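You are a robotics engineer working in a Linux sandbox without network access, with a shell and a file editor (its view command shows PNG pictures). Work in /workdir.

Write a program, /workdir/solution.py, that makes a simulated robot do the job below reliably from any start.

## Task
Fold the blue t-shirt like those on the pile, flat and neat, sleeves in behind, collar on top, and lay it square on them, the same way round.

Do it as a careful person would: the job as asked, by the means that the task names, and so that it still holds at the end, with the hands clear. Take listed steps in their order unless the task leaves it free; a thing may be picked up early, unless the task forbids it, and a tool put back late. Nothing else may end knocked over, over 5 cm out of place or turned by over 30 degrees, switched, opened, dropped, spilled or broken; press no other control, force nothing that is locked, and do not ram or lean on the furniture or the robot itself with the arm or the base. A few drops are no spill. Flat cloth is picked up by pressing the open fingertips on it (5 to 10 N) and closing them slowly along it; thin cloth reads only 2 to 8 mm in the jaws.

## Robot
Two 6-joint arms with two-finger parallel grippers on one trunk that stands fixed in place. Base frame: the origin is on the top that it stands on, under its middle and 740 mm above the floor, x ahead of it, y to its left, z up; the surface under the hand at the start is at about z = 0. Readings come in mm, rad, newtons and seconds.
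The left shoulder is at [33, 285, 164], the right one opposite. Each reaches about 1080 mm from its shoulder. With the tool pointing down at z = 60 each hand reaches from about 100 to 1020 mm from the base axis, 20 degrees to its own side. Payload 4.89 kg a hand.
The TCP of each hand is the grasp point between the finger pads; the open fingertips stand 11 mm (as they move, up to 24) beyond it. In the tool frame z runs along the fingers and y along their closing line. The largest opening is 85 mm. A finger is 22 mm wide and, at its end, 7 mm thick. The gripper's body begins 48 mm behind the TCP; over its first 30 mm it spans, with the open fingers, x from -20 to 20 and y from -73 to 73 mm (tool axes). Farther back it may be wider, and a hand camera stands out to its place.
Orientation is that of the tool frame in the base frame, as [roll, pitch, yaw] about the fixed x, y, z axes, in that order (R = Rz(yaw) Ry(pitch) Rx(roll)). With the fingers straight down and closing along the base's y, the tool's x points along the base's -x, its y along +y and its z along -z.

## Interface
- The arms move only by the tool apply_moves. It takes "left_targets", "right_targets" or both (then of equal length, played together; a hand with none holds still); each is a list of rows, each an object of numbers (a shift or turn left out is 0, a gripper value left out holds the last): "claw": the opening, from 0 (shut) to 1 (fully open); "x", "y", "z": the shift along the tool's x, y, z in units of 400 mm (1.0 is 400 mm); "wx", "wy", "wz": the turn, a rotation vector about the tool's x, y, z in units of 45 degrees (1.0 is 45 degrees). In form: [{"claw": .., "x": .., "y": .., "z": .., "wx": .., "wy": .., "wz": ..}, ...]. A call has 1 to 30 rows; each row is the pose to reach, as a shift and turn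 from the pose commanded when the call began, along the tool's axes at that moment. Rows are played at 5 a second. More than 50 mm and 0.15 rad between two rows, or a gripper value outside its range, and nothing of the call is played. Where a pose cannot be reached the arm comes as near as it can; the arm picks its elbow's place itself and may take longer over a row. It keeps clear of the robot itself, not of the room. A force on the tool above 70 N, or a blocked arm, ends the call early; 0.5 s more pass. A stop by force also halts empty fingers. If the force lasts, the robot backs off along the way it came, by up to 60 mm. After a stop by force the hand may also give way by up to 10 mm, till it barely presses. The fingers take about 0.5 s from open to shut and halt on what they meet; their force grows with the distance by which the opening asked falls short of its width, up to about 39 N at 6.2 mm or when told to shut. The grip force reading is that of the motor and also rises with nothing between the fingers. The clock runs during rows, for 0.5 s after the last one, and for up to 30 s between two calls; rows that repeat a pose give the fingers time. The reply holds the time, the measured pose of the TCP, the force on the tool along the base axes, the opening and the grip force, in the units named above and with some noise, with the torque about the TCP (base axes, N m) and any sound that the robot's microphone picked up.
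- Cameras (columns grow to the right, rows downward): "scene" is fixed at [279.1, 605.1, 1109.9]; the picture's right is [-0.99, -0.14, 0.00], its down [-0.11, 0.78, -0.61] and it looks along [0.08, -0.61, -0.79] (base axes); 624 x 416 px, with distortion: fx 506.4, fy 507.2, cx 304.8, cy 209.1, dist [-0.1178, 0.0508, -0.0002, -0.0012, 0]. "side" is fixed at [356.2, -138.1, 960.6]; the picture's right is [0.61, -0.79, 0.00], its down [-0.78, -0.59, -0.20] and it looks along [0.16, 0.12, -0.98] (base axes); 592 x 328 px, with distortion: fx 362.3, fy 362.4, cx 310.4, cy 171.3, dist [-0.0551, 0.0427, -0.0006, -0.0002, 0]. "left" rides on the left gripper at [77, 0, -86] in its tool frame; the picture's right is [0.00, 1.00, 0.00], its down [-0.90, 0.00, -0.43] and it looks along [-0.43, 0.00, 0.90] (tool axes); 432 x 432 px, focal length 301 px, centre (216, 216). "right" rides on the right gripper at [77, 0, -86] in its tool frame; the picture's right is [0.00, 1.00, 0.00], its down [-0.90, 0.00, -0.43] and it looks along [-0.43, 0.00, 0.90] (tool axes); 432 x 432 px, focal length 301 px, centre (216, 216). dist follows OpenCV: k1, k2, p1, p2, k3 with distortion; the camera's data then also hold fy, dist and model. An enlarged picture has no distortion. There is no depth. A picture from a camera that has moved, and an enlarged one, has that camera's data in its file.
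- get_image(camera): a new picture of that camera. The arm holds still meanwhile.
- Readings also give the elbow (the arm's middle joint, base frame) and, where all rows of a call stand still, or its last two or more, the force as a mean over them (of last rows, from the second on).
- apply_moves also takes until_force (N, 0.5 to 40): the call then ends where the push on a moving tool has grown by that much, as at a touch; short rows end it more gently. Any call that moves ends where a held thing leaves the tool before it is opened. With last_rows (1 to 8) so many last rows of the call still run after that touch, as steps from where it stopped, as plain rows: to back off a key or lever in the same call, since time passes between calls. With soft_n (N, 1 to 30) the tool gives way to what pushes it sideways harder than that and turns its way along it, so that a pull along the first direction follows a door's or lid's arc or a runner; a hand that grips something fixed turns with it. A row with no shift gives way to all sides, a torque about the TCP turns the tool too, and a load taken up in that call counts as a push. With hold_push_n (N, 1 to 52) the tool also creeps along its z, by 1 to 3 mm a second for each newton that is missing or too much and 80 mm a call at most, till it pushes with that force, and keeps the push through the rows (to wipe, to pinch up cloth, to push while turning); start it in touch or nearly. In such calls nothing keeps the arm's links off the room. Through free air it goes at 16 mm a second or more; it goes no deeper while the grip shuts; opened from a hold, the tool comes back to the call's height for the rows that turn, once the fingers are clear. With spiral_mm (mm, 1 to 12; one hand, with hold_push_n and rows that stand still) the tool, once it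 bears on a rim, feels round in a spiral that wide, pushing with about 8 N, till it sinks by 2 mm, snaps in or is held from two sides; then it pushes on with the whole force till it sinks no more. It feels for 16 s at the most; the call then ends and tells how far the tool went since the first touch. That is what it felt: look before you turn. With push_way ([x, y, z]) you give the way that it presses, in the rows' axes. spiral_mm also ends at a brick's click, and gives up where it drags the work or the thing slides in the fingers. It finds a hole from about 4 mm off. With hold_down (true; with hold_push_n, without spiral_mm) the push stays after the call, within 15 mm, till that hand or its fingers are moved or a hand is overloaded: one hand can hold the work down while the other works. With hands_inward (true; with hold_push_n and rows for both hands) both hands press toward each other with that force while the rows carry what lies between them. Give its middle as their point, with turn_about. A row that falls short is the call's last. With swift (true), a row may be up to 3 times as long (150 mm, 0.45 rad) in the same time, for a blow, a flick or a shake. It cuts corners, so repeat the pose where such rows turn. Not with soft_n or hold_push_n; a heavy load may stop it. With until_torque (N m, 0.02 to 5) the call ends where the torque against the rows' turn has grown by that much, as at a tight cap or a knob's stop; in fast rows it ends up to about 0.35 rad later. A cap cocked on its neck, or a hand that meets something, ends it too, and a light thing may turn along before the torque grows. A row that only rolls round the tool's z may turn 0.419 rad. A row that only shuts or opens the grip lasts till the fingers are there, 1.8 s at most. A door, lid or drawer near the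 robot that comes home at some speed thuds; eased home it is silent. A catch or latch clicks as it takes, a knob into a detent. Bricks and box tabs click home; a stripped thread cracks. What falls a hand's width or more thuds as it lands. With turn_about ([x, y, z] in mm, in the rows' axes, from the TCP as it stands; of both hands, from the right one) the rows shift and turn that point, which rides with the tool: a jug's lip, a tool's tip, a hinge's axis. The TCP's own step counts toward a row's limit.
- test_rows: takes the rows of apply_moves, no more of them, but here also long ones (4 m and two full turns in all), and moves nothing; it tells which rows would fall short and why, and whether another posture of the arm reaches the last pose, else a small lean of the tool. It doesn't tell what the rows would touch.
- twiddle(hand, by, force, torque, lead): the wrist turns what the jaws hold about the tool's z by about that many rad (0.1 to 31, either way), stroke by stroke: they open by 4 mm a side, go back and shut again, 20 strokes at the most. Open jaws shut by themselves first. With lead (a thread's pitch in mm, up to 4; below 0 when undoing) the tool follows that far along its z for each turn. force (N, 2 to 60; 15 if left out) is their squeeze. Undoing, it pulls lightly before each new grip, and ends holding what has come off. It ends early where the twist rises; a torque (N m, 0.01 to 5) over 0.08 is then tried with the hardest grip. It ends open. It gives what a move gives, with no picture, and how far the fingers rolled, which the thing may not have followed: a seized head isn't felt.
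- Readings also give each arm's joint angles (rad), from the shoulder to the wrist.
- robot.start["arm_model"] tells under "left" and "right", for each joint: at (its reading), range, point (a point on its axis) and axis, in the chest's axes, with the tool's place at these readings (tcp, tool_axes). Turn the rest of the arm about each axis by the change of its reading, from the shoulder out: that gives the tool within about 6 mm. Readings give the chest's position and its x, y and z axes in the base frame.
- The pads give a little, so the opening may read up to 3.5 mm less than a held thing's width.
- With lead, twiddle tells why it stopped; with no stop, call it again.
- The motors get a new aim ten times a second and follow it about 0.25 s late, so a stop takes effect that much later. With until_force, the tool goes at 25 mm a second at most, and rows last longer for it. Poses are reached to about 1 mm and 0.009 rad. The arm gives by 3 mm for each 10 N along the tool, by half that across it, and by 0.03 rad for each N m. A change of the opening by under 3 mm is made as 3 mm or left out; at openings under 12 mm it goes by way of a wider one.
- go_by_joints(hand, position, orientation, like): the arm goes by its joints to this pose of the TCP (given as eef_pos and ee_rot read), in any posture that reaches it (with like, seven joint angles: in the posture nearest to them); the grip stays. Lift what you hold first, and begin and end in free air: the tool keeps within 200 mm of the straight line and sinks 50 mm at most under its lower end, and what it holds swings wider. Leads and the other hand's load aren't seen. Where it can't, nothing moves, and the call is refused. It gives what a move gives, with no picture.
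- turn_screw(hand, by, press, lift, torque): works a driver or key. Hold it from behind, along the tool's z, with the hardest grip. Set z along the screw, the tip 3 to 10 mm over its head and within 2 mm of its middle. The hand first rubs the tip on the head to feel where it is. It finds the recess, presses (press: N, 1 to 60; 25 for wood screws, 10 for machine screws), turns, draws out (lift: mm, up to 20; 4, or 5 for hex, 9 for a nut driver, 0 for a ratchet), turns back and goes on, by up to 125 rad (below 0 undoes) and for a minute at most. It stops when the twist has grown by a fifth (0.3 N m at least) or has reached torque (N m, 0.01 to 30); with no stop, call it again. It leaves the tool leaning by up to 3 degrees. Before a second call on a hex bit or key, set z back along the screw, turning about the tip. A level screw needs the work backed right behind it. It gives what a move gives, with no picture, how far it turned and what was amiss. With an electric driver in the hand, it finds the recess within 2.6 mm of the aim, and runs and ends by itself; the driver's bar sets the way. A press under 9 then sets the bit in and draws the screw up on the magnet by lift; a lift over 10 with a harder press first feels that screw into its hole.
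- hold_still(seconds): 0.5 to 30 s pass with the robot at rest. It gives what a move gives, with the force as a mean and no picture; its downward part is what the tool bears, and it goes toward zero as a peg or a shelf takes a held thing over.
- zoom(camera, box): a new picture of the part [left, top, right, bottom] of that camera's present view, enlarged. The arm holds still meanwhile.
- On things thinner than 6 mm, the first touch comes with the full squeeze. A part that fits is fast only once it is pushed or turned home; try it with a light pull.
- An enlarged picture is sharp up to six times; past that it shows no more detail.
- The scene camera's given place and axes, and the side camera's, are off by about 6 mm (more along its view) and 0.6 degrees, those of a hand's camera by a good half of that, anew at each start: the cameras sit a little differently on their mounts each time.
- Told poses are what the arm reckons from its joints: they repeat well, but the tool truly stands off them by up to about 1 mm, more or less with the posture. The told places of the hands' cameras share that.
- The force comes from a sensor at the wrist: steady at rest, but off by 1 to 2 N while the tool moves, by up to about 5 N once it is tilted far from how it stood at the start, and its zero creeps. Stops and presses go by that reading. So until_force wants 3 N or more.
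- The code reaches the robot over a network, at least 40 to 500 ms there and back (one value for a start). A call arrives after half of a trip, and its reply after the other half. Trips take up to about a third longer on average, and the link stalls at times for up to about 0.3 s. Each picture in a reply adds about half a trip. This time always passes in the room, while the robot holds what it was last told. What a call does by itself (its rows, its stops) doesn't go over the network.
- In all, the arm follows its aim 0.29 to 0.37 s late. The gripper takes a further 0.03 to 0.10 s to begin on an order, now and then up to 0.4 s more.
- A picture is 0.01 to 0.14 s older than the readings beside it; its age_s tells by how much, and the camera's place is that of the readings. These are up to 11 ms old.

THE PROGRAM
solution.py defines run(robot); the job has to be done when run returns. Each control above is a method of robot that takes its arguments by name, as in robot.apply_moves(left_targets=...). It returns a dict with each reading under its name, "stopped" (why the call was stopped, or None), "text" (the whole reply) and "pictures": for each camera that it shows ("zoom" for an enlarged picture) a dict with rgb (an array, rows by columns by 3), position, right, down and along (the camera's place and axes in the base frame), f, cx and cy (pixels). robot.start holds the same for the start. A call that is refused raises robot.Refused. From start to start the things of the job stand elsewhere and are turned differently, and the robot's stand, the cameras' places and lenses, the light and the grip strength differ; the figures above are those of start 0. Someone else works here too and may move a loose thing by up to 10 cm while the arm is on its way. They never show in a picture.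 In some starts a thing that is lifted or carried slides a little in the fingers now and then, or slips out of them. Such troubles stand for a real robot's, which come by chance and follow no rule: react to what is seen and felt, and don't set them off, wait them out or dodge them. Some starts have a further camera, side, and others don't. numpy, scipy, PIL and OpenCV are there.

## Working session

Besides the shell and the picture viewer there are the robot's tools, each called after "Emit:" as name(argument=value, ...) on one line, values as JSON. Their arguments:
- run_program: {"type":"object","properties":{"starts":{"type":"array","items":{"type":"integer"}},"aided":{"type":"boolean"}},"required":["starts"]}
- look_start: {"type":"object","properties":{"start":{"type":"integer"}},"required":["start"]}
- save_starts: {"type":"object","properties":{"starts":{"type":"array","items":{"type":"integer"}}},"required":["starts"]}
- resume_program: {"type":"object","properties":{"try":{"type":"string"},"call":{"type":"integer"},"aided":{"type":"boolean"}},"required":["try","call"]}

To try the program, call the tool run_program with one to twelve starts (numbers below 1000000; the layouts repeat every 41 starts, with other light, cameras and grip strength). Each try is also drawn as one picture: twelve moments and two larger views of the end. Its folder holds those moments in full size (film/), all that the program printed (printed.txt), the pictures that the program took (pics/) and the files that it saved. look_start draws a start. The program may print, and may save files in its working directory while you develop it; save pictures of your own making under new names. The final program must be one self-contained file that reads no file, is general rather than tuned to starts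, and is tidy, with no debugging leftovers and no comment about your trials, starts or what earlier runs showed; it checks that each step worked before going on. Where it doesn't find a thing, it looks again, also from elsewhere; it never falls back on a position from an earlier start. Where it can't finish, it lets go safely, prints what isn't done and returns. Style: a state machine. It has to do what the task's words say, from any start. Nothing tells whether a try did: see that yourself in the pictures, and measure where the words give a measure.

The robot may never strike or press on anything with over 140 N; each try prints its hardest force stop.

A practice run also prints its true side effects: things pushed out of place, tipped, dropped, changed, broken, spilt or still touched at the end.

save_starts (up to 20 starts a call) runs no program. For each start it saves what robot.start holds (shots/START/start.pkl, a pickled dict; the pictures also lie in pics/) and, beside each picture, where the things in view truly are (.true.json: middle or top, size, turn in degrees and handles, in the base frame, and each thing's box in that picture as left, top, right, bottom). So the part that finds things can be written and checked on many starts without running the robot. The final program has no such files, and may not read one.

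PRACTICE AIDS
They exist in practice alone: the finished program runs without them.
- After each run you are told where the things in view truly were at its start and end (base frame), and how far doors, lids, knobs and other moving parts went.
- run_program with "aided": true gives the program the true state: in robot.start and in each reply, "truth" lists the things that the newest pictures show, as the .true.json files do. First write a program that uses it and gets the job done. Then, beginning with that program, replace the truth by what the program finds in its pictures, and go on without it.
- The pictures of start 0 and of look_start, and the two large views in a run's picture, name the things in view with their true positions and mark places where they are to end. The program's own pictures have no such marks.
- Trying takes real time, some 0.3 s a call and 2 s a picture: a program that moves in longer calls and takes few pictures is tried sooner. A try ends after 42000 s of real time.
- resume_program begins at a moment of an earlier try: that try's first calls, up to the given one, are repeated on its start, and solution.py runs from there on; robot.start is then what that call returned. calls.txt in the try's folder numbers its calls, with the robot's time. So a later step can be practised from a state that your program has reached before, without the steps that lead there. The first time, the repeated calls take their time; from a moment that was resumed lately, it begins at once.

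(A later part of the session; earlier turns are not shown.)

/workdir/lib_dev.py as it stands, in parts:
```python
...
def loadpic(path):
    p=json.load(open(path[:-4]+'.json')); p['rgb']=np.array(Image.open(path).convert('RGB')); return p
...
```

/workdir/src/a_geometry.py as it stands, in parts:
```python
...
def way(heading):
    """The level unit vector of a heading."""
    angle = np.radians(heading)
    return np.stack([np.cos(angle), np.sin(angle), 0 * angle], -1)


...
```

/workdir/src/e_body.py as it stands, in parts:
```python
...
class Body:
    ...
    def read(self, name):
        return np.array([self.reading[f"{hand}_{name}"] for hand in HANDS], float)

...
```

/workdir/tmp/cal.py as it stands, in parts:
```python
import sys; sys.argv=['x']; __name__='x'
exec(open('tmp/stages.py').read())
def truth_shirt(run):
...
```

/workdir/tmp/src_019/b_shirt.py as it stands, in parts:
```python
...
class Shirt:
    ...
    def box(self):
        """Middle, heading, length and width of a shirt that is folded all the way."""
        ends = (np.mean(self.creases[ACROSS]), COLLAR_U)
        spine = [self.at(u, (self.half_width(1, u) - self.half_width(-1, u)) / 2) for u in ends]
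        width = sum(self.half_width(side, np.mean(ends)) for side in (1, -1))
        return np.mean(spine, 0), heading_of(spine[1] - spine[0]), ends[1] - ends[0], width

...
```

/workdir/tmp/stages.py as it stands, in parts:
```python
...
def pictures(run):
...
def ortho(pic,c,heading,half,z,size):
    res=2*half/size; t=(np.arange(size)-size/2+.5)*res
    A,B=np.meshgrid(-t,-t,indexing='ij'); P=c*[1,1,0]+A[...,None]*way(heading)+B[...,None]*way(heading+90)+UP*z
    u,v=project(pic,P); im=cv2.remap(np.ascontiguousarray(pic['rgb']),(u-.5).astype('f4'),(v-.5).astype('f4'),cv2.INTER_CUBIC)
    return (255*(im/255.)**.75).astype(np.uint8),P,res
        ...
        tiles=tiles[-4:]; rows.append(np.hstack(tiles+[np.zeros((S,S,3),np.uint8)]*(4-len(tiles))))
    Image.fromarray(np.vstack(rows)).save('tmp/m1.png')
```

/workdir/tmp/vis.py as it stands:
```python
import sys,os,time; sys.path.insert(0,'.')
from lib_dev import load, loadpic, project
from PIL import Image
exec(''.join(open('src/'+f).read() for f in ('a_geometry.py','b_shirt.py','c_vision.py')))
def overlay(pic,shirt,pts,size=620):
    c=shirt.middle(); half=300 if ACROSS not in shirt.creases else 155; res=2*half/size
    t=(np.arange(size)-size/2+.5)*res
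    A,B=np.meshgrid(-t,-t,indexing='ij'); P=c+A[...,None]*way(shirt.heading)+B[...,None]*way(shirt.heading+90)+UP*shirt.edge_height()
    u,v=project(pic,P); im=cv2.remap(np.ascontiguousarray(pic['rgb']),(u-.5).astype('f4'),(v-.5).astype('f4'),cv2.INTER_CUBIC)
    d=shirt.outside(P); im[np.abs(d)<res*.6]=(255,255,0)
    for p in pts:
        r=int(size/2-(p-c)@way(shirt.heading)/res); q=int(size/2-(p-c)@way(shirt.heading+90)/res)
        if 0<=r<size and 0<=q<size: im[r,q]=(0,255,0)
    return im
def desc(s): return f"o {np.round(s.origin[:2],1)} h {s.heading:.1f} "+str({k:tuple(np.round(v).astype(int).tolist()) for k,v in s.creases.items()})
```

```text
truly, at the start (base frame, mm): blue t-shirt middle [518.0, -31.0, 2.0], its own corners (two of the hem, then the upper outer ends) [[663.0, -276.0, 2.0], [331.0, -247.0, 2.0], [276.0, 106.0, 3.0], [779.0, 61.0, 3.0]], the middle of its top edge [536.0, 171.0, 2.0], 100% lying open; folded blue t-shirt middle [321.0, -412.0, 52.0], turned -100.0 degrees; folded blue t-shirt middle [327.0, -415.0, 31.0], turned -99.0 degrees; folded blue t-shirt middle [320.0, -420.0, 10.0], turned -101.0 degrees
truly, at the end (base frame, mm): blue t-shirt middle [304.0, -409.0, 75.0], its own corners (two of the hem, then the upper outer ends) [[418.0, -385.0, 79.0], [403.0, -464.0, 78.0], [296.0, -467.0, 72.0], [295.0, -460.0, 84.0]], the middle of its top edge [409.0, -418.0, 70.0], 27% lying open; folded blue t-shirt middle [322.0, -412.0, 52.0], turned -100.0 degrees; folded blue t-shirt middle [327.0, -415.0, 31.0], turned -99.0 degrees; folded blue t-shirt middle [320.0, -420.0, 10.0], turned -101.0 degrees
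=1606 n=14  L[459 128 258   0   3  -2] R[ 410 -315  226   13   -3   88] err [ 0.5  1.8 -1.7][-0.  -0.5 -0. ] open [45.9 46.5] Fz [0.2 0.2]
  [71] t=150.8 w=1608 n=14  L[ 588 -229   66    0    7  -94] R[ 432 -218   67    0   -7   86] err [ 0.4 -0.5 -0.9][-0.2  0.5 -0. ] open [45.9 46.5] Fz [-0.1  0.8]
  [73] look left w=1609
  [74] look right w=1609
   close-up clash 0.0
  [75] t=152.7 w=1616 n=3  L[ 588 -228    9    0    6  -93] R[ 432 -219    8    0   -7   87] err [0.2 0.4 0.3][ 0.1 -0.3 -0.4] open [45.9 46.5] Fz [-0.3  0.5]
  [76] t=154.1 w=1640 n=3 P L[ 588 -228    2    0    6  -93] R[ 432 -218    3    0   -7   86] err [ 0.2  0.6 -6.4][ 0.   0.9 -5. ] open [46.5 46.5] Fz [3.9 3.1]
      TEXT ['left_mean force: [0.04, -0.51, 1.78]', 'right_mean force: [0.66, 0.7, 1.6]']
  [77] t=156.6 w=1713 n=9 P L[ 589 -208    6    0   14  -94] R[ 434 -198    6    0  -14   86] err [-0.1 -0.6 -1. ][ 0.8 -0.1 -1.5] open [6.8 7.8] Fz [6.2 6.1]
  [78] t=157.8 w=1754 n=2  L[ 588 -199   71    0   14  -94] R[ 433 -190   73    0  -13   86] err [-0.9  1.6 -4.4][-1.1  0.9 -2. ] open [6.5 7.1] Fz [-1.  -0.5]
  [79] t=162.1 w=1924 n=18  L[ 398 -276  257   -1   12  -27] R[ 330 -414  258    1  -16  154] err [-0.5 -2.1 -0.9][ 1.5 -0.7  0.2] open [5.9 6.8] Fz [-0.3 -0.6]
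  [80] t=166.6 w=2071 n=18  L[ 373 -342  102    0    3   -8] R[ 350 -497  102    1   -3  172] err [ 1.3 -0.3  0. ][ 0.2 -1.3 -0.3] open [5.9 6.8] Fz [0.  0.2]
  [81] t=167.7 w=2120 n=2  L[ 387 -344   72    0    0   -8] R[ 366 -499   71    1    0  172] err [-0.7  0.3  3. ][ 0.3 -0.4  1.7] open [6.5 7.1] Fz [6.7 5.3]
  [82] t=169.7 w=2205 n=5  L[ 419 -348   64    0    0   -8] R[ 396 -502   64    0    0  172] err [ 0.7 -0.1 -0.3][ 0.6  0.1 -0.4] open [61.1 61.1] Fz [5.  4.6]
      TEXT ['left_mean force: [-0.19, -1.19, 5.14]', 'right_mean force: [-0.1, -0.38, 5.02]']
  [83] t=170.8 w=2243 n=2  L[ 418 -347   86    0    0   -8] R[ 395 -502   88    0    0  172] err [-0.1  0.8 -2.5][-0.9  0.3 -0.7] open [60.8 60.8] Fz [-0.7 -0.3]
  [84] t=171.9 w=2244 n=2  L[ 417 -348  159    0    0   -8] R[ 396 -502  158    0    0  172] err [-0.8  0.  -0.3][-0.2  0.4 -0.5] open [60.8 60.8] Fz [-0.4 -0.6]
   pile o [ -13.  -359.3] h -8.8 {1: (71, 94), -1: (83, 96), 0: (225, 225)} box [ 321.2 -413. ] -8.1 227x183 top 55.4
== verify
  [85] t=176.9 w=2247 n=20  L[325 478 332   0   0  90] R[ 322 -344  287   25    0 -180] err [-4.7 -1.9  1.7][-0. -1. -0.] open [85.2 85.2] Fz [-0.3 -0.9]
  [86] look right w=2248
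The shirt lies folded on the pile.

start 100: the program ran to its end; ended at 191 s after 85 calls; force stops 0; side effects: none; picture: runs/021_start100/film.png
truly, at the start (base frame, mm): blue t-shirt middle [388.0, -28.0, 2.0], its own corners (two of the hem, then the upper outer ends) [[539.0, -270.0, 2.0], [207.0, -248.0, 2.0], [144.0, 104.0, 3.0], [648.0, 69.0, 3.0]], the middle of its top edge [402.0, 174.0, 2.0], 100% lying open; folded blue t-shirt middle [352.0, -437.0, 52.0], turned -116.0 degrees; folded blue t-shirt middle [357.0, -431.0, 31.0], turned -115.0 degrees; folded blue t-shirt middle [349.0, -434.0, 10.0], turned -118.0 degrees
truly, at the end (base frame, mm): blue t-shirt middle [338.0, -432.0, 74.0], its own corners (two of the hem, then the upper outer ends) [[451.0, -444.0, 85.0], [416.0, -513.0, 88.0], [377.0, -408.0, 73.0], [331.0, -471.0, 84.0]], the middle of its top edge [429.0, -476.0, 80.0], 28% lying open; folded blue t-shirt middle [352.0, -437.0, 52.0], turned -116.0 degrees; folded blue t-shirt middle [357.0, -431.0, 31.0], turned -115.0 degrees; folded blue t-shirt middle [349.0, -434.0, 10.0], turned -118.0 degrees
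w=1689 n=13  L[398 135 258   0   3  -1] R[ 365 -322  244   13   -3   89] err [ 0.2  0.2 -1.8][ 0.9  0.4 -0.4] open [46.3 46.3] Fz [ 0.1 -0.2]
  [70] t=158.7 w=1691 n=14  L[ 464 -211   67    0    7  -92] R[ 307 -206   67    0   -7   88] err [-1.1  0.2 -0.3][-0.7  0.5 -0.1] open [46.3 46.3] Fz [ 0.2 -0.9]
  [72] look left w=1692
  [73] look right w=1693
   close-up clash 0.0
  [74] t=161.9 w=1702 n=3  L[ 466 -211    8    0    7  -92] R[ 309 -207    9    0   -7   89] err [0.4 0.  0.1][ 0.7 -0.2  0.7] open [46.3 46.3] Fz [1.1 0.5]
  [75] t=163.5 w=1744 n=3 P L[ 465 -211    5    0    7  -92] R[ 309 -205    4    0   -7   89] err [-0.2  0.3 -3.6][ 0.   1.6 -5.3] open [46.3 46.3] Fz [1.6 1.6]
      TEXT ['left_mean force: [-0.66, -1.36, 1.48]', 'right_mean force: [0.67, 0.04, 0.79]']
  [76] t=167.0 w=1888 n=9 P L[ 466 -191    7    0   13  -92] R[ 310 -185    8    0  -14   88] err [-0.1  0.5 -2.4][ 0.3 -0.2 -0.8] open [9.2 8.8] Fz [5.2 8.2]
  [77] t=168.4 w=1960 n=2  L[ 466 -182   74    0   14  -92] R[ 308 -178   74    0  -14   89] err [-0.1  0.6 -3.2][-0.8  0.7 -3.1] open [8.  8.4] Fz [-1.2 -0.9]
  [78] t=173.1 w=2104 n=18  L[ 403 -284  265   -2    8  -39] R[ 306 -406  265    0  -15  141] err [-0.4 -1.1  0. ][ 0.3 -0.4  0. ] open [8. 8.] Fz [-0.6 -1.3]
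  [79] t=178.0 w=2306 n=18  L[ 423 -384  106   -3    2  -24] R[ 358 -527  107    0   -2  156] err [ 0.5 -0.2  0.4][-0.3 -0.1  0.6] open [7.6 7.6] Fz [0.8 0.5]
  [80] t=179.5 w=2389 n=2  L[ 439 -390   75   -4   -1  -24] R[ 374 -534   74    0    0  156] err [0.2 0.6 3.2][ 0.3 -0.1  1.3] open [8. 8.] Fz [6.3 5.3]
  [81] t=181.7 w=2467 n=5  L[ 465 -403   66   -5   -3  -25] R[ 402 -547   66    0    0  156] err [-0.5 -0.3 -0.8][ 0.6  0.1 -1. ] open [60.3 60.8] Fz [6.4 1.9]
      TEXT ['left_mean force: [-1.36, -0.7, 6.03]', 'right_mean force: [0.19, -0.01, 2.1]']
  [82] t=183.2 w=2497 n=2  L[ 466 -403   89   -5   -6  -24] R[ 401 -547   91    0    0  155] err [-0.2  0.2 -2.8][-0.3 -0.1 -0.5] open [60.1 60.8] Fz [ 0.2 -0.6]
  [83] t=184.6 w=2498 n=2  L[ 466 -403  162   -6   -9  -25] R[ 401 -547  162    0    0  156] err [ 0.1 -0.2  0.5][-0.4 -0.   0.4] open [60.1 60.8] Fz [-0.1 -0.3]
   pile o [  45.1 -294. ] h -24.9 {1: (71, 94), -1: (81, 95), 0: (227, 228)} box [ 352.6 -438.3] -24.3 225x181 top 58.3
== verify
  [84] t=190.3 w=2502 n=22  L[326 478 332   0   0  90] R[ 354 -369  287   25    0  180] err [-4.1 -1.5  1.5][ 1.1  0.  -0.1] open [84.8 85.3] Fz [-0.1  0.9]
  [85] look right w=2503
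The shirt lies folded on the pile.
```

```bash
cd /workdir && ls runs/021_start101 runs/021_start101/pics | head -30 && grep -hE "^[A-Z_]+:|TEST|out of reach|clash [1-9]" runs/021_*/printed.txt | cut -c1-220; cat > tmp/finals.py <<'E'
"""finals.py run_glob...: the end of each try from above, with the pile's true-size box"""
import sys
A=sys.argv[1:]
__name__='x'
exec(open('tmp/stages.py').read())
tiles=[];S=400
for run in sorted(r for a in A for r in glob.glob('runs/'+a)):
    L=pictures(run); piles=[s for st,f,s in L if s is not None and s.top]; fs=[f for st,f,s in L if st=='verify']
    if not fs: continue
    m,h,l,w=piles[-1].box(); im,P,res=ortho(loadpic(fs[-1]),m,h,150,78,S)
    u,v=(P-m)@way(h),(P-m)@way(h+90); d=np.maximum(np.abs(u)-114.5,np.abs(v)-94.5)
    im[(np.abs(d)<res*.5)&((np.indices((S,S)).sum(0)//4)%2==0)]=(255,255,0)
    cv2.putText(im,run[5:],(4,14),0,.45,(255,255,255),1); tiles.append(im[:,20:-20] if 0 else im)
while len(tiles)%4: tiles.append(np.zeros_like(tiles[0]))
Image.fromarray(np.vstack([np.hstack(tiles[i:i+4]) for i in range(0,len(tiles),4)])).save('tmp/m1.png')
E
python3 tmp/finals.py '021_*'
```

```text
runs/021_start101:
calls.txt
film
film.png
pics
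printed.txt
solution.py

runs/021_start101/pics:
000_left.json
000_left.png
000_right.json
000_right.png
000_scene.json
000_scene.png
000_side.json
000_side.png
002_left.json
002_left.png
003_right.json
003_right.png
004_scene.json
004_scene.png
005_side.json
005_side.png
007_left.json
007_left.png
010_left.json
010_left.png
012_right.json
   TEST right hand would fall short: row 1 (row 1: the arm would meet the robot's body; short by 3.0 mm and 0.0 rad; another posture of the arm reaches the last pose)
   TEST right hand would fall short: row 22 (row 22: the arm would meet the other arm; short by 12.0 mm and 0.14 rad; another posture of the arm reaches the last pose)
   TEST right hand would fall short: row 22, 23 (row 22: the arm would meet the other arm; short by 8.0 mm and 0.07 rad; another posture of the arm reaches the last pose)
```

View /workdir/tmp/m1.png

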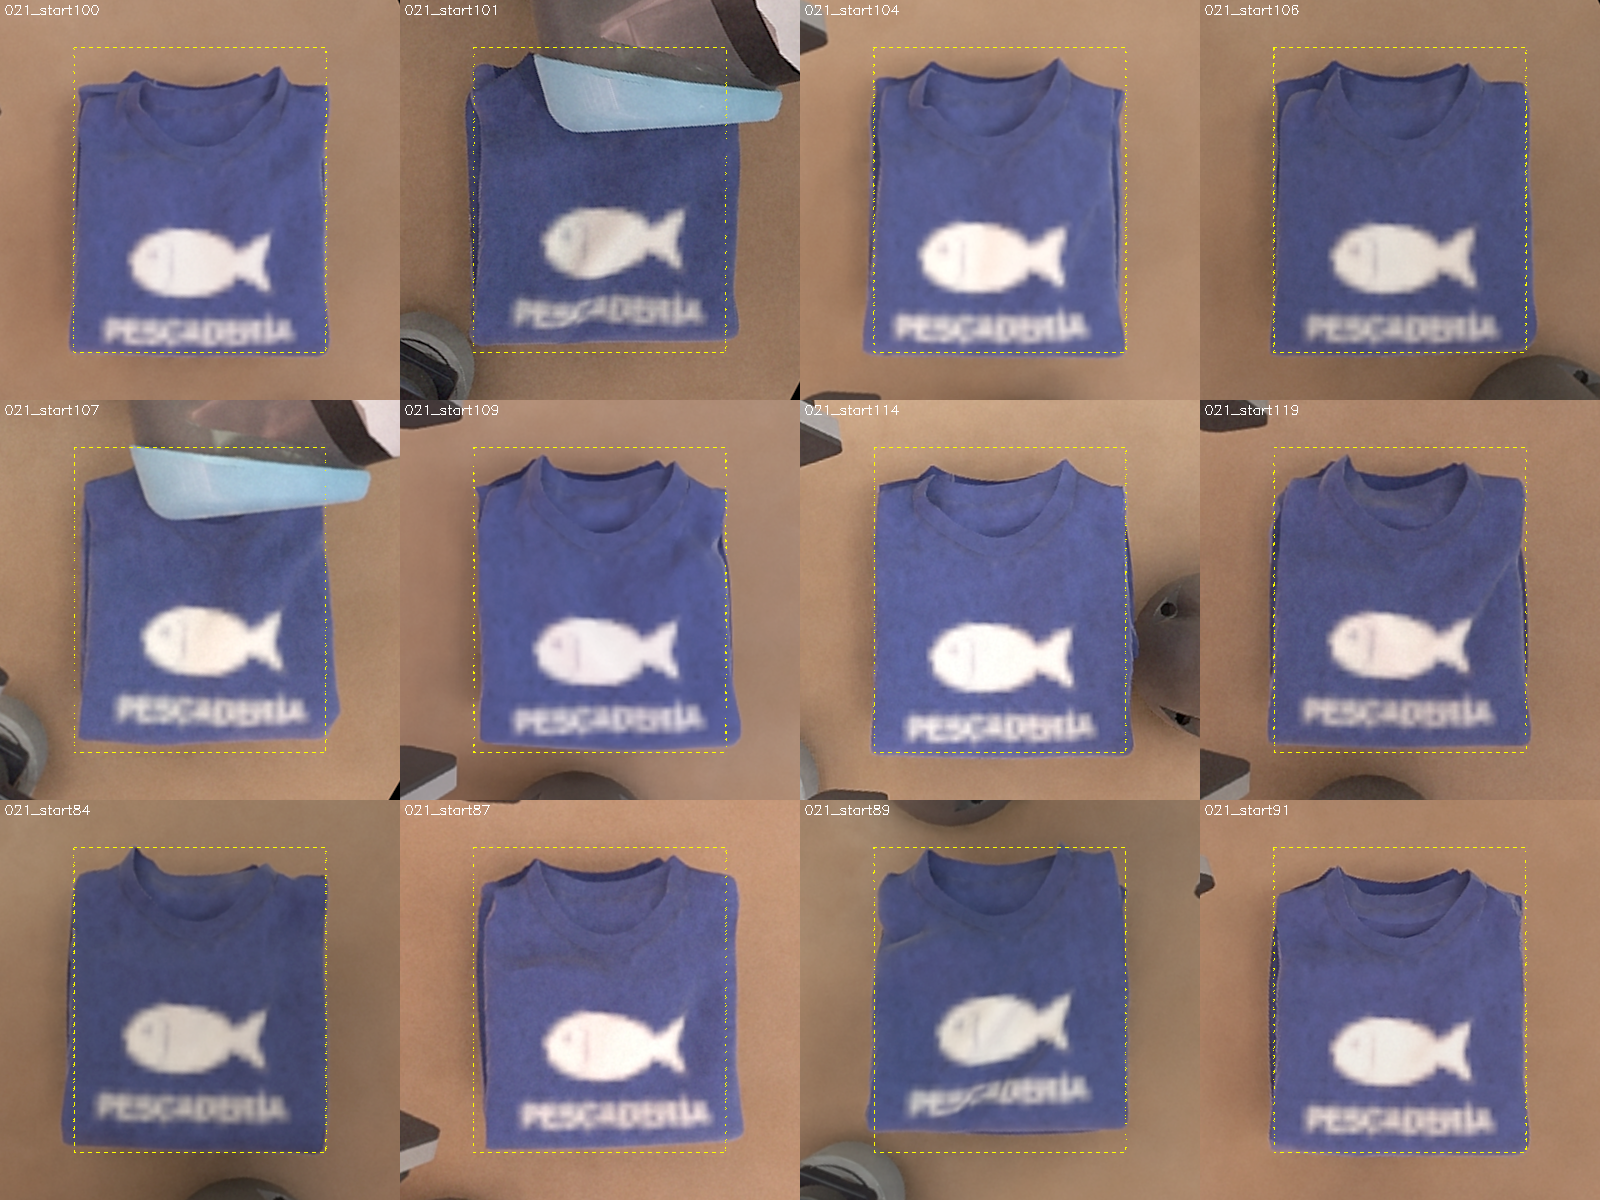

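```bash
cd /workdir && python3 tmp/stages.py 021_start89 021_start101 021_start107 021_start106 && for r in runs/021_*; do echo $r $(grep "   shirt o" $r/printed.txt | tail -2 | sed 's/.*h \S* {/{/; s/box \[.*\]//'); done
```

```text
runs/021_start100 {1: (98, 95), -1: (97, 92)} {1: (92, 90), -1: (103, 100), 0: (228, 224)} -91.7 226x191 top 0.0
runs/021_start101 {1: (91, 92), -1: (100, 97)} {1: (94, 89), -1: (85, 106), 0: (227, 229)} -129.2 224x192 top 0.0
runs/021_start104 {1: (93, 99), -1: (101, 81)} {1: (88, 90), -1: (102, 99), 0: (231, 230)} -93.5 221x190 top 0.0
runs/021_start106 {1: (93, 96), -1: (97, 91)} {1: (85, 91), -1: (106, 98), 0: (230, 228)} -83.6 223x189 top 0.0
runs/021_start107 {1: (98, 86), -1: (96, 96)} {1: (95, 93), -1: (100, 93), 0: (239, 230)} -118.8 218x188 top 0.0
runs/021_start109 {1: (99, 96), -1: (95, 92)} {1: (96, 97), -1: (101, 94), 0: (234, 234)} -84.4 218x192 top 0.0
runs/021_start114 {1: (98, 99), -1: (95, 91)} {1: (100, 91), -1: (95, 101), 0: (229, 229)} -80.9 223x192 top 0.0
runs/021_start119 {1: (97, 95), -1: (96, 91)} {1: (96, 95), -1: (99, 96), 0: (233, 230)} -95.0 220x192 top 0.0
runs/021_start84 {1: (98, 100), -1: (95, 94)} {1: (108, 95), -1: (107, 94), 0: (236, 239)} -77.9 215x194 top 0.0
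runs/021_start87 {1: (98, 92), -1: (96, 97)} {1: (102, 94), -1: (92, 98), 0: (231, 234)} -88.4 219x193 top 0.0
runs/021_start89 {1: (99, 92), -1: (94, 92)} {1: (97, 96), -1: (104, 95), 0: (234, 226)} -111.3 222x193 top 0.0
runs/021_start91 {1: (98, 90), -1: (94, 93)} {1: (95, 95), -1: (101, 95), 0: (232, 234)} -88.9 219x191 top 0.0
```

View /workdir/tmp/m1.png

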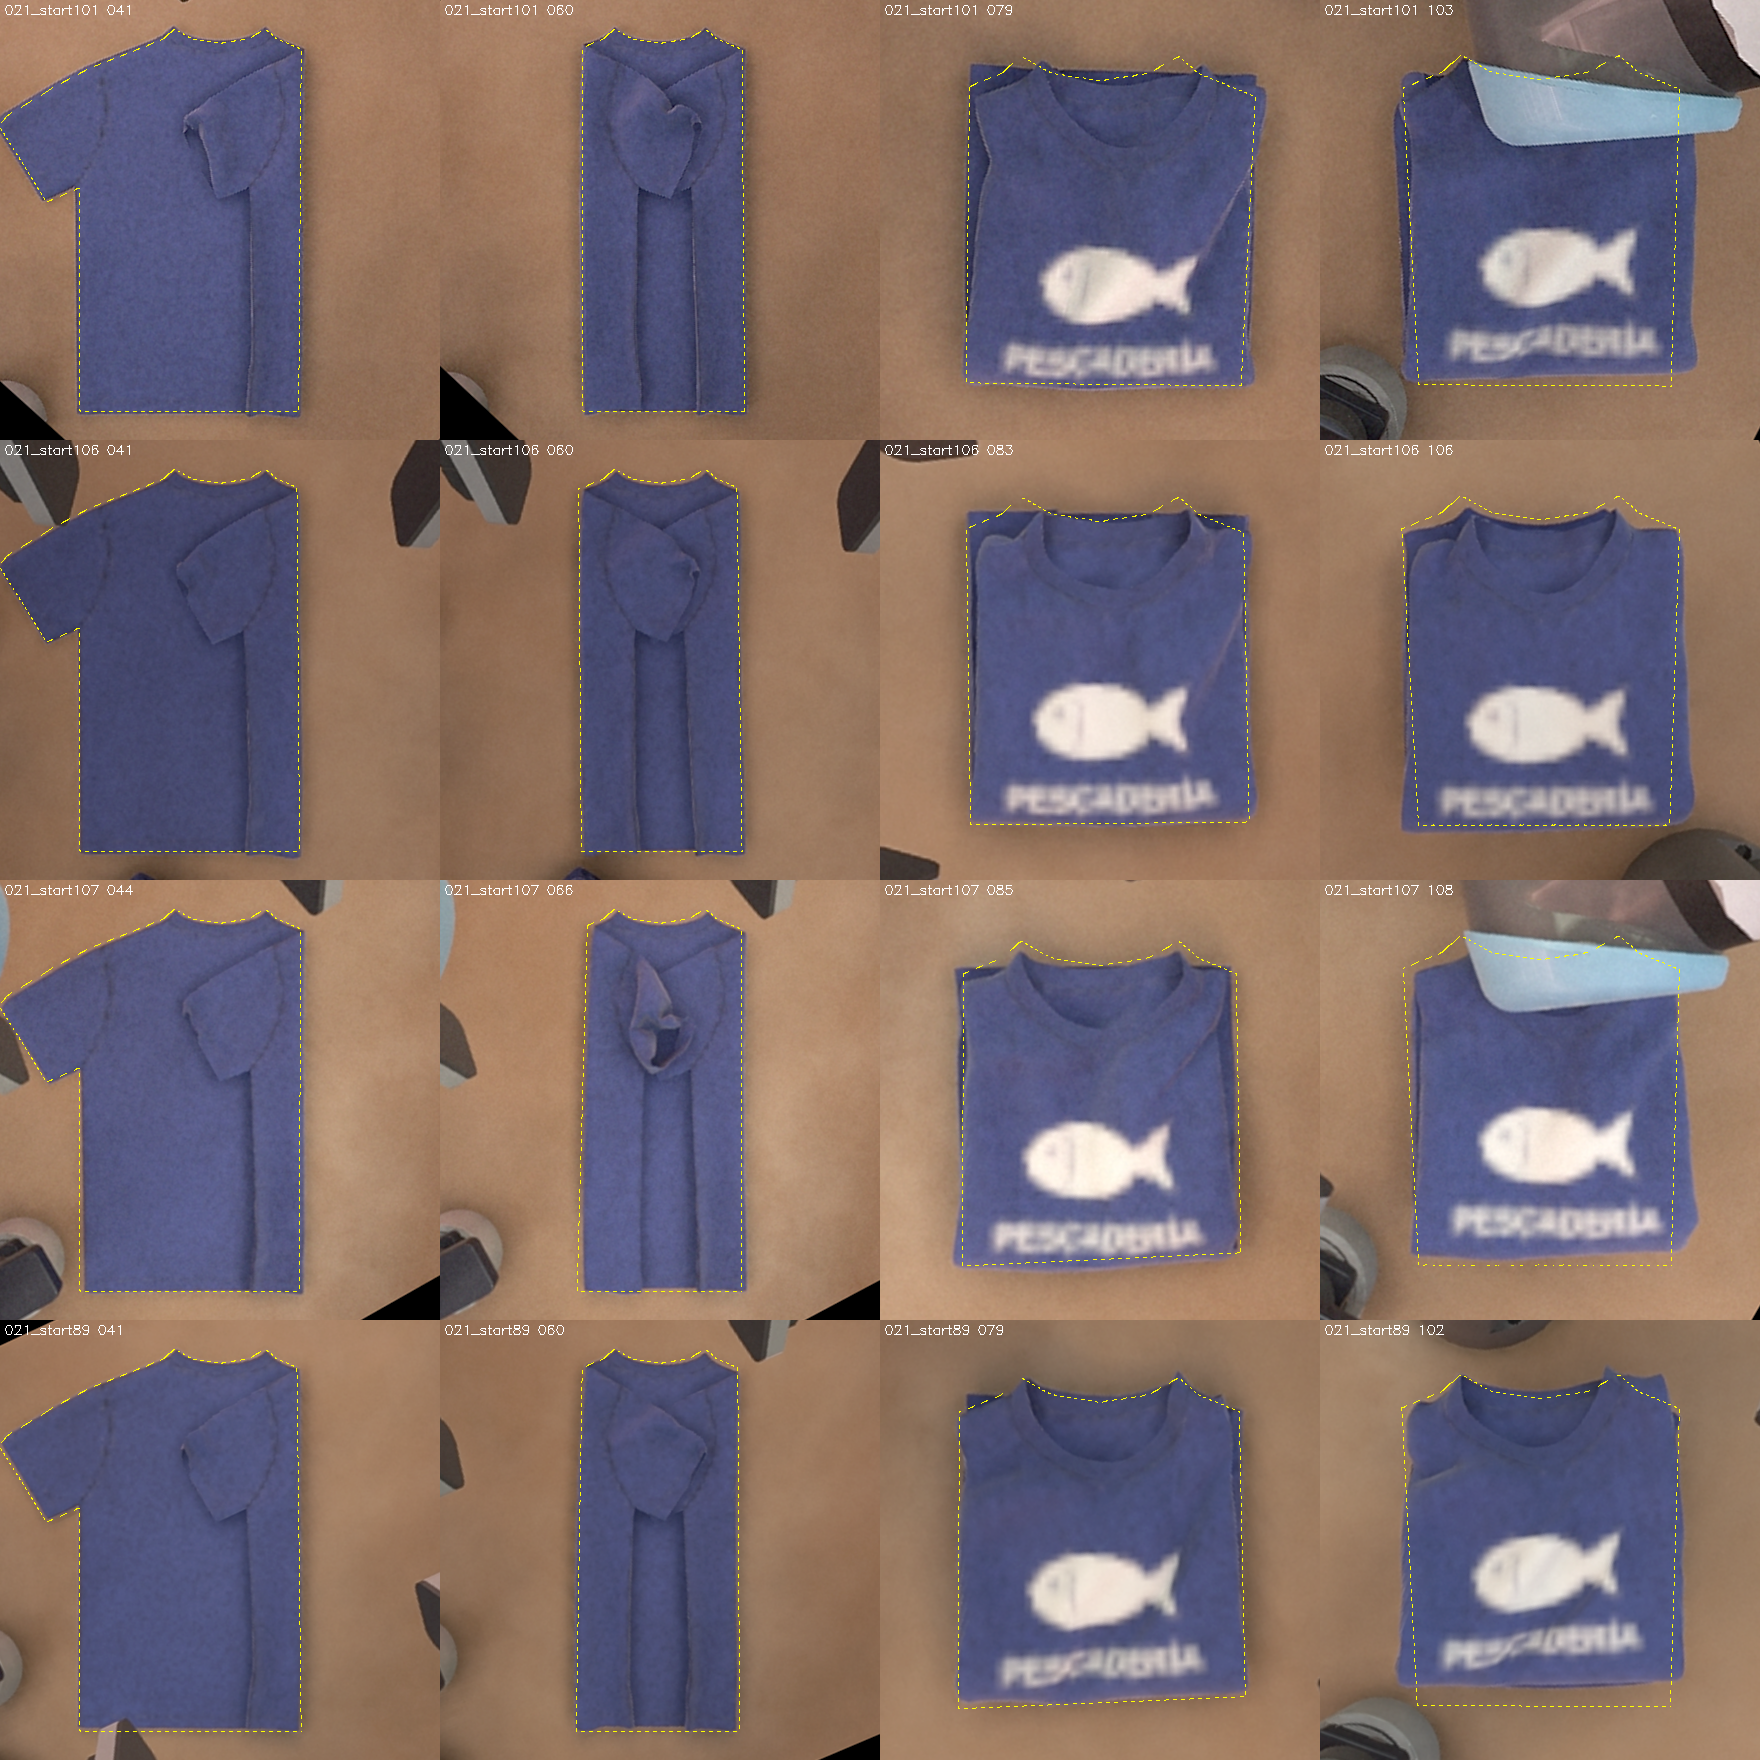

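```bash
cd /workdir && awk '/== fold_side/{n++} n==2' runs/021_start107/printed.txt | grep -v TEXT | head -24 | cut -c1-200; ls runs/021_start107/film
```

```text
== fold_side
   plan cost 69 margin 9 senses [1 1]
  [36] t=73.6 w=775 n=12  L[139 251  71 -23   0 152] R[ 67 -58  72 -17   0 156] err [-1.   0.3 -1. ][-0.3 -0.5  0.9] open [34. 34.] Fz [ 0.7 -0.2]
   TEST right hand would fall short: row 1 (row 1: the arm would meet the robot's body; short by 3.0 mm and 0.0 rad; another posture of the arm reaches the last pose)
   plan cost 191 margin 5 senses [1 1]
  [38] t=79.3 w=783 n=6  L[141 250  72 -24   0 152] R[ 67 -58  71 -21   0 168] err [0.8 0.1 0.6][-0.3 -0.1 -0. ] open [34. 34.] Fz [ 0.5 -0.4]
  [40] look left w=784
  [41] look right w=785
   close-up clash 0.0
  [42] t=81.4 w=796 n=3  L[139 251   7 -25   0 153] R[ 66 -61   7 -13   0 163] err [-0.6  0.6  0.2][ 0.4 -0.1  0.2] open [34. 34.] Fz [ 1.1 -0.6]
  [43] t=82.7 w=832 n=3 P L[141 252   5 -25   0 153] R[ 67 -59   3 -13   0 163] err [ 1.2  0.6 -1.6][ 0.4  1.5 -3.7] open [34.4 34.4] Fz [7.2 8.7]
  [44] t=89.6 w=986 n=7 P L[153 245   6 -25   0 153] R[ 80 -63   5 -12   0 162] err [ 0.   0.7 -0.5][-0.4  1.   0.1] open [2.4 3.6] Fz [3.7 3.9]
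  [45] t=91.0 w=1011 n=3  L[163 238  36 -13  -5 152] R[ 85 -68  13  -8  -6 157] err [-0.1  0.7 -2.6][ 0.  -0.6 -2.9] open [2.  3.6] Fz [-0.3  0. ]
  [46] t=94.1 w=1062 n=12  L[357 129  53   0 -33 151] R[ 154 -107   24    0  -33  151] err [ 1.   0.7 -1. ][ 0.4 -0.4 -0.1] open [2.  3.6] Fz [0.3 0.8]
  [47] t=95.2 w=1081 n=2  L[364 124  20   0 -38 150] R[ 157 -108   12    0  -38  151] err [-0.2  0.5  0.4][-0.3  0.1  0.3] open [2.  3.6] Fz [0.7 1.6]
  [48] t=97.9 w=1121 n=7  L[373 118  20   0  -8 151] R[ 167 -113   12    0   -8  151] err [-0.1 -0.4 -0.1][0.4 0.5 0.1] open [32.4 34.8] Fz [-0.1 -0.2]
  [49] t=99.7 w=1143 n=5  L[426  88  20   0  -8 151] R[ 218 -144   12    0   -8  151] err [ 0.6 -0.7 -0.2][-0.2 -1.  -0.6] open [32.4 34.8] Fz [-0.3  0.8]
  [50] t=100.8 w=1155 n=2  L[425  89  91   0  -8 151] R[ 218 -143   82    0   -8  151] err [-0.7  0.1  0.4][-0.8  0.3  0.1] open [32.4 34.8] Fz [-0.1  0. ]
== inspect
  [51] t=104.2 w=1157 n=12  L[330 479 331   0   0  90] R[ 303  125  387   26    0 -180] err [-0.5 -0.5  0.9][ 2.   1.2 -0.4] open [85.2 85.2] Fz [-0.2  0.6]
  [52] look right w=1157
   shirt o [ 192.2 -156.1] h 61.9 {1: (98, 86), -1: (96, 96)}
   misfit [-7.1 -5.  -0.7  2.   2.7]
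== fold_across
00_0s.png
01_10s.png
02_25s.png
03_42s.png
04_59s.png
05_74s.png
06_90s.png
07_101s.png
08_122s.png
09_155s.png
10_174s.png
11_186s.png
```

View /workdir/runs/021_start107/film.png

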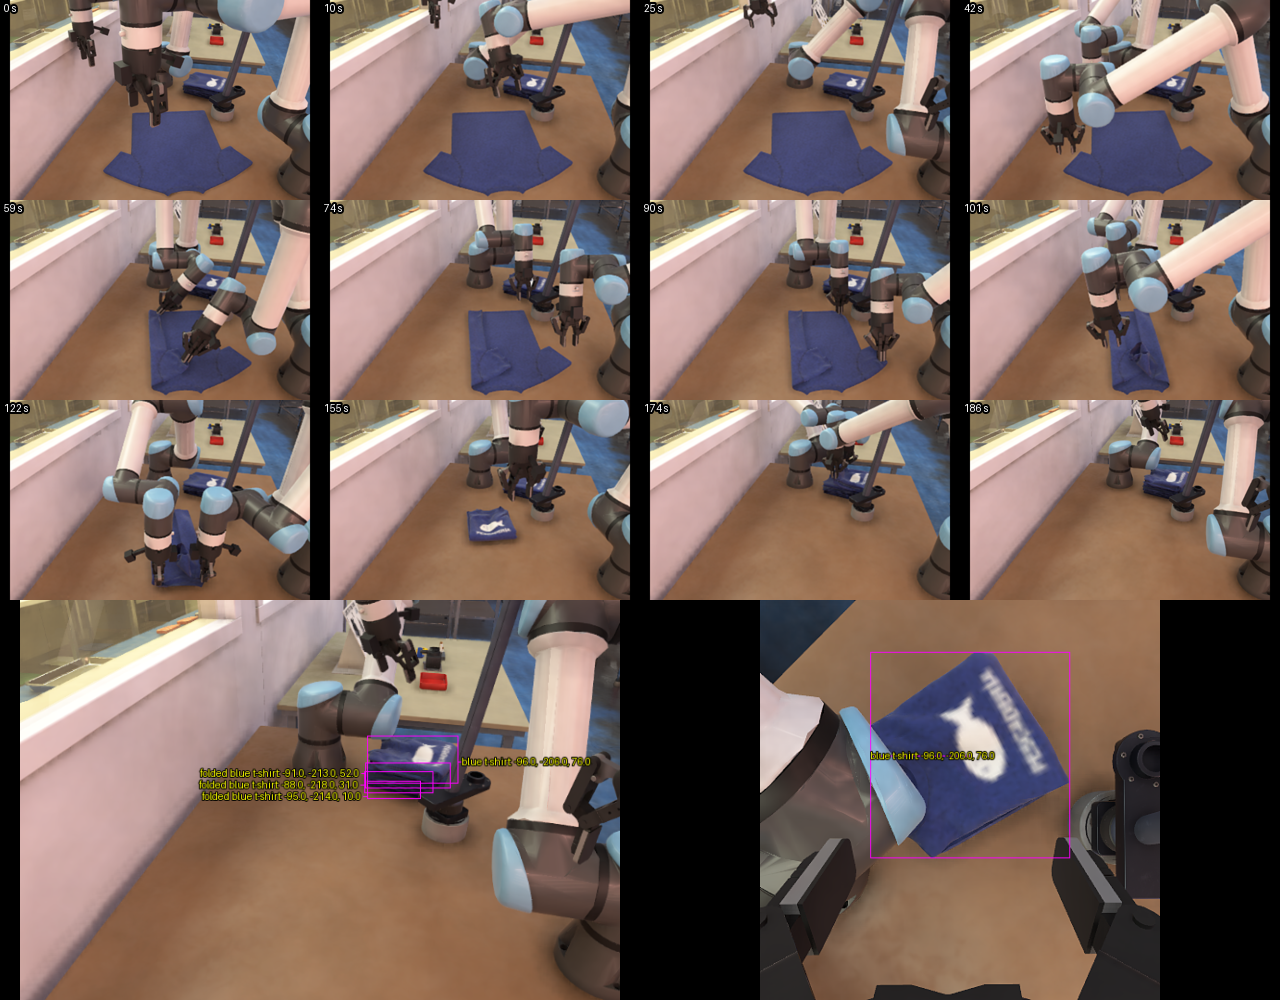

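```bash
cd /workdir && wc -l src/* && cat build.sh && cat src/a_geometry.py src/b_shirt.py
```

```text
  130 src/a_geometry.py
   88 src/b_shirt.py
  215 src/c_vision.py
  221 src/d_planning.py
  111 src/e_body.py
  393 src/f_job.py
    1 src/y_variant.py
   70 src/z_hooks.py
 1229 total
#!/bin/bash
# build.sh [dev] [extra files]: assembles solution.py
cd /workdir
cat src/a_*.py src/b_*.py src/c_*.py src/d_*.py src/e_*.py src/f_*.py > solution.py
if [ "$1" = dev ]; then shift; cat src/z_hooks.py "$@" >> solution.py; fi
python3 -c "import ast;ast.parse(open('solution.py').read())" && wc -l solution.py
"""Folds the blue t-shirt like those on the pile and lays it square on them.

Lengths are in mm, angles in degrees. A hand's pose is (x, y, z, roll, pitch, heading): the place
of its closed fingertips, and its turn from pointing down. The heading is the fingers' closing
line, and a positive pitch leans the hand's body that way. A stance is the poses of both hands,
a path is a row of stances.
"""
import copy
import itertools
import math
import re
from dataclasses import dataclass, replace
from enum import Enum, auto

import cv2
import numpy as np
from scipy.linalg import block_diag
from scipy.ndimage import map_coordinates
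from scipy.optimize import least_squares
from scipy.spatial.transform import Rotation

HANDS = ("left", "right")
UP = np.array([0., 0., 1.])
TOOL_DOWN = np.array([[0., 1., 0.], [1., 0., 0.], [0., 0., -1.]])
FULL_OPENING = 85.
FINGER_REACH = 24.
FINGER_THICKNESS = 7.
CAMERA_FROM_TIPS = np.array([77., 0., -110.])
CAMERA_TILT = 25.5
VIEW_HEADINGS = (90., 0., -90., 180.)


class Setback(Exception):
    """A step did not go as planned."""


class DeadEnd(Setback):
    """A step cannot be done at all."""


# ---------------------------------------------------------------- geometry

def way(heading):
    """The level unit vector of a heading."""
    angle = np.radians(heading)
    return np.stack([np.cos(angle), np.sin(angle), 0 * angle], -1)


def heading_of(vector):
    return math.degrees(math.atan2(vector[1], vector[0]))


def wrap(angle):
    return (angle + 180) % 360 - 180


def dot(a, b):
    return (a * b).sum(-1)


def length(vector):
    return np.sqrt(dot(vector, vector))


def unit(vector):
    return vector / length(vector)[..., None]


def turned(vector, angle):
    """The vector turned about the upright axis."""
    return vector[..., :1] * way(angle) + vector[..., 1:2] * way(angle + 90) + vector[..., 2:] * UP


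def sample(keys, ticks):
    """Values between the keys, at fractional indices."""
    index = np.minimum(ticks.astype(int), len(keys) - 2)
    share = (ticks - index).reshape((-1,) + (1,) * (keys.ndim - 1))
    return keys[index] * (1 - share) + keys[index + 1] * share


def tool_axes(angles):
    turn = Rotation.from_euler("xyz", np.reshape(angles, (-1, 3)), degrees=True).as_matrix()
    return (turn @ TOOL_DOWN).reshape(np.shape(angles) + (3,))


def tool_frames(poses):
    """The TCP and the tool's axes at these poses."""
    axes = tool_axes(poses[..., 3:])
    return poses[..., :3] - FINGER_REACH * axes[..., 2], axes


def spread(poses, senses, opening):
    """The poses in which the jaws stand open, with the inner fingertips at the given places.

    A sense is +1 where the heading points from the inner finger to the outer one, else -1.
    """
    axes = tool_axes(poses[..., 3:])
    drawn_back = FINGER_REACH - np.interp(opening, [0, 20, 40, 60, 85], [24, 23.7, 22, 18.5, 11])
    result = poses.copy()
    result[..., :3] += np.reshape(senses, (-1, 1)) * axes[..., 1] * opening / 2 + axes[..., 2] * drawn_back
    return result


def jaw_lean(opening, drop):
    """The lean that sets the outer fingertip lower than the inner one by drop."""
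    return math.degrees(math.asin(min(drop / (opening + FINGER_THICKNESS), 0.24)))


def open_jaws(grips, senses, opening, drop):
    """The poses from which the jaws shut into these grips, the outer fingertips lower by drop."""
    leaning = grips.copy()
    leaning[:, 4] += senses * (jaw_lean(opening, drop) - jaw_lean(0, drop))
    return spread(leaning, senses, opening)


def raised(poses, height):
    return poses + np.array([0, 0, height, 0, 0, 0])


def link_gaps(links_a, radii_a, links_b, radii_b):
    """Gaps between each capsule of one set and each of another; a set is (..., links, 2, 3)."""
    a0, b0 = links_a[..., :, None, 0, :], links_b[..., None, :, 0, :]
    da, db, apart = links_a[..., :, None, 1, :] - a0, links_b[..., None, :, 1, :] - b0, a0 - b0
    aa, bb, ab, ar, br = dot(da, da), dot(db, db), dot(da, db), dot(da, apart), dot(db, apart)
    s = np.clip((ab * br - ar * bb) / np.maximum(aa * bb - ab * ab, 1e-6), 0, 1)
    t = np.clip((ab * s + br) / bb, 0, 1)
    s = np.clip((ab * t - ar) / aa, 0, 1)
    gaps = length(apart + da * s[..., None] - db * t[..., None]) - np.reshape(radii_a, (-1, 1)) - radii_b
    return gaps.reshape(gaps.shape[:-2] + (-1,))


# ---------------------------------------------------------------- the shirt's shape

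# Half the outline of the flat shirt: u runs from the hem to the collar, v to the side.
PATTERN = np.array([(0, 0), (0, 166), (264, 166), (247, 205), (337, 261), (349, 252), (385, 193), (406, 153),
                    (425, 104), (440, 67), (452, 54), (440, 33), (435, 0)], float)
COLLAR_U = PATTERN[:, 0].max()
SHOULDER_U = 425.
PRINT_U = 304.
ACROSS = 0
USUAL_CREASES = {1: (95., 95.), -1: (95., 95.), ACROSS: (226., 226.)}


def pattern_field(border=300):
    """Signed distances to the flat outline on a 1 mm grid, and the grid's origin."""
    outline = np.vstack([PATTERN, PATTERN[::-1] * (1, -1)])
    origin = outline.min(0) - border
    inside = np.zeros((outline.max(0) + border - origin).astype(int), np.uint8)
    cv2.fillPoly(inside, [(outline - origin)[:, ::-1].astype(np.int32)], 1)
    field = [cv2.distanceTransform(mask, cv2.DIST_L2, cv2.DIST_MASK_PRECISE) for mask in (1 - inside, inside)]
    return cv2.GaussianBlur(field[0] - field[1] + inside, (0, 0), 1.), origin


PATTERN_FIELD, PATTERN_ORIGIN = pattern_field()


@dataclass(frozen=True)
class Shirt:
    """A shirt's place, and the creases that cut its outline.

    Creases 1 and -1 are the side folds, as half widths at the hem and at the shoulder. Crease
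    ACROSS is the fold below the chest, as its u on side -1 and on side 1.
    """
    origin: np.ndarray
    heading: float
    creases: dict
    top: float = 0.

    def at(self, u, v):
        return self.origin + u * way(self.heading) + v * way(self.heading + 90)

    def local(self, points):
        offset = points - self.origin
        return offset @ way(self.heading), offset @ way(self.heading + 90)

    def moved(self, change, pivot):
        """The shirt shifted by x and y and turned about the pivot."""
        x, y, turn = change
        return replace(self, origin=pivot + turned(self.origin - pivot, turn) + (x, y, 0), heading=self.heading + turn)

    def half_width(self, side, u):
        hem, shoulder = self.creases[side]
        return hem + (shoulder - hem) * u / SHOULDER_U

    def outside(self, points):
        """How far the points lie outside the outline; below 0 inside."""
        u, v = self.local(points)
        distance = map_coordinates(PATTERN_FIELD, [u - PATTERN_ORIGIN[0], v - PATTERN_ORIGIN[1]],
                                   order=1, mode="nearest", output=float)
        for side in (1, -1):
            if side in self.creases:
                distance = np.maximum(distance, side * v - self.half_width(side, u))
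        if ACROSS in self.creases:
            low, high = self.creases[ACROSS]
            distance = np.maximum(distance, (low + high) / 2 + (high - low) * v / (2 * USUAL_CREASES[1][0]) - u)
        return distance

    def middle(self):
        return self.at((np.mean(self.creases.get(ACROSS, 0.)) + COLLAR_U) / 2, 0)

    def box(self):
        """Middle, heading, length and width of a shirt that is folded all the way."""
        ends = (np.mean(self.creases[ACROSS]), COLLAR_U)
        spine = [self.at(u, (self.half_width(1, u) - self.half_width(-1, u)) / 2) for u in ends]
        width = sum(self.half_width(side, np.mean(ends)) for side in (1, -1))
        return np.mean(spine, 0), heading_of(spine[1] - spine[0]), ends[1] - ends[0], width

    def edge_height(self):
        return self.top - 10 if self.top else 2. + 3 * len(self.creases)


def shirt_folded(*creases, top=0.):
    return Shirt(np.zeros(3), 0., {crease: USUAL_CREASES[crease] for crease in creases}, top)


PACKET = (1, -1, ACROSS)
STAGES = ((), (1,), (-1,), (1, -1), PACKET)
```

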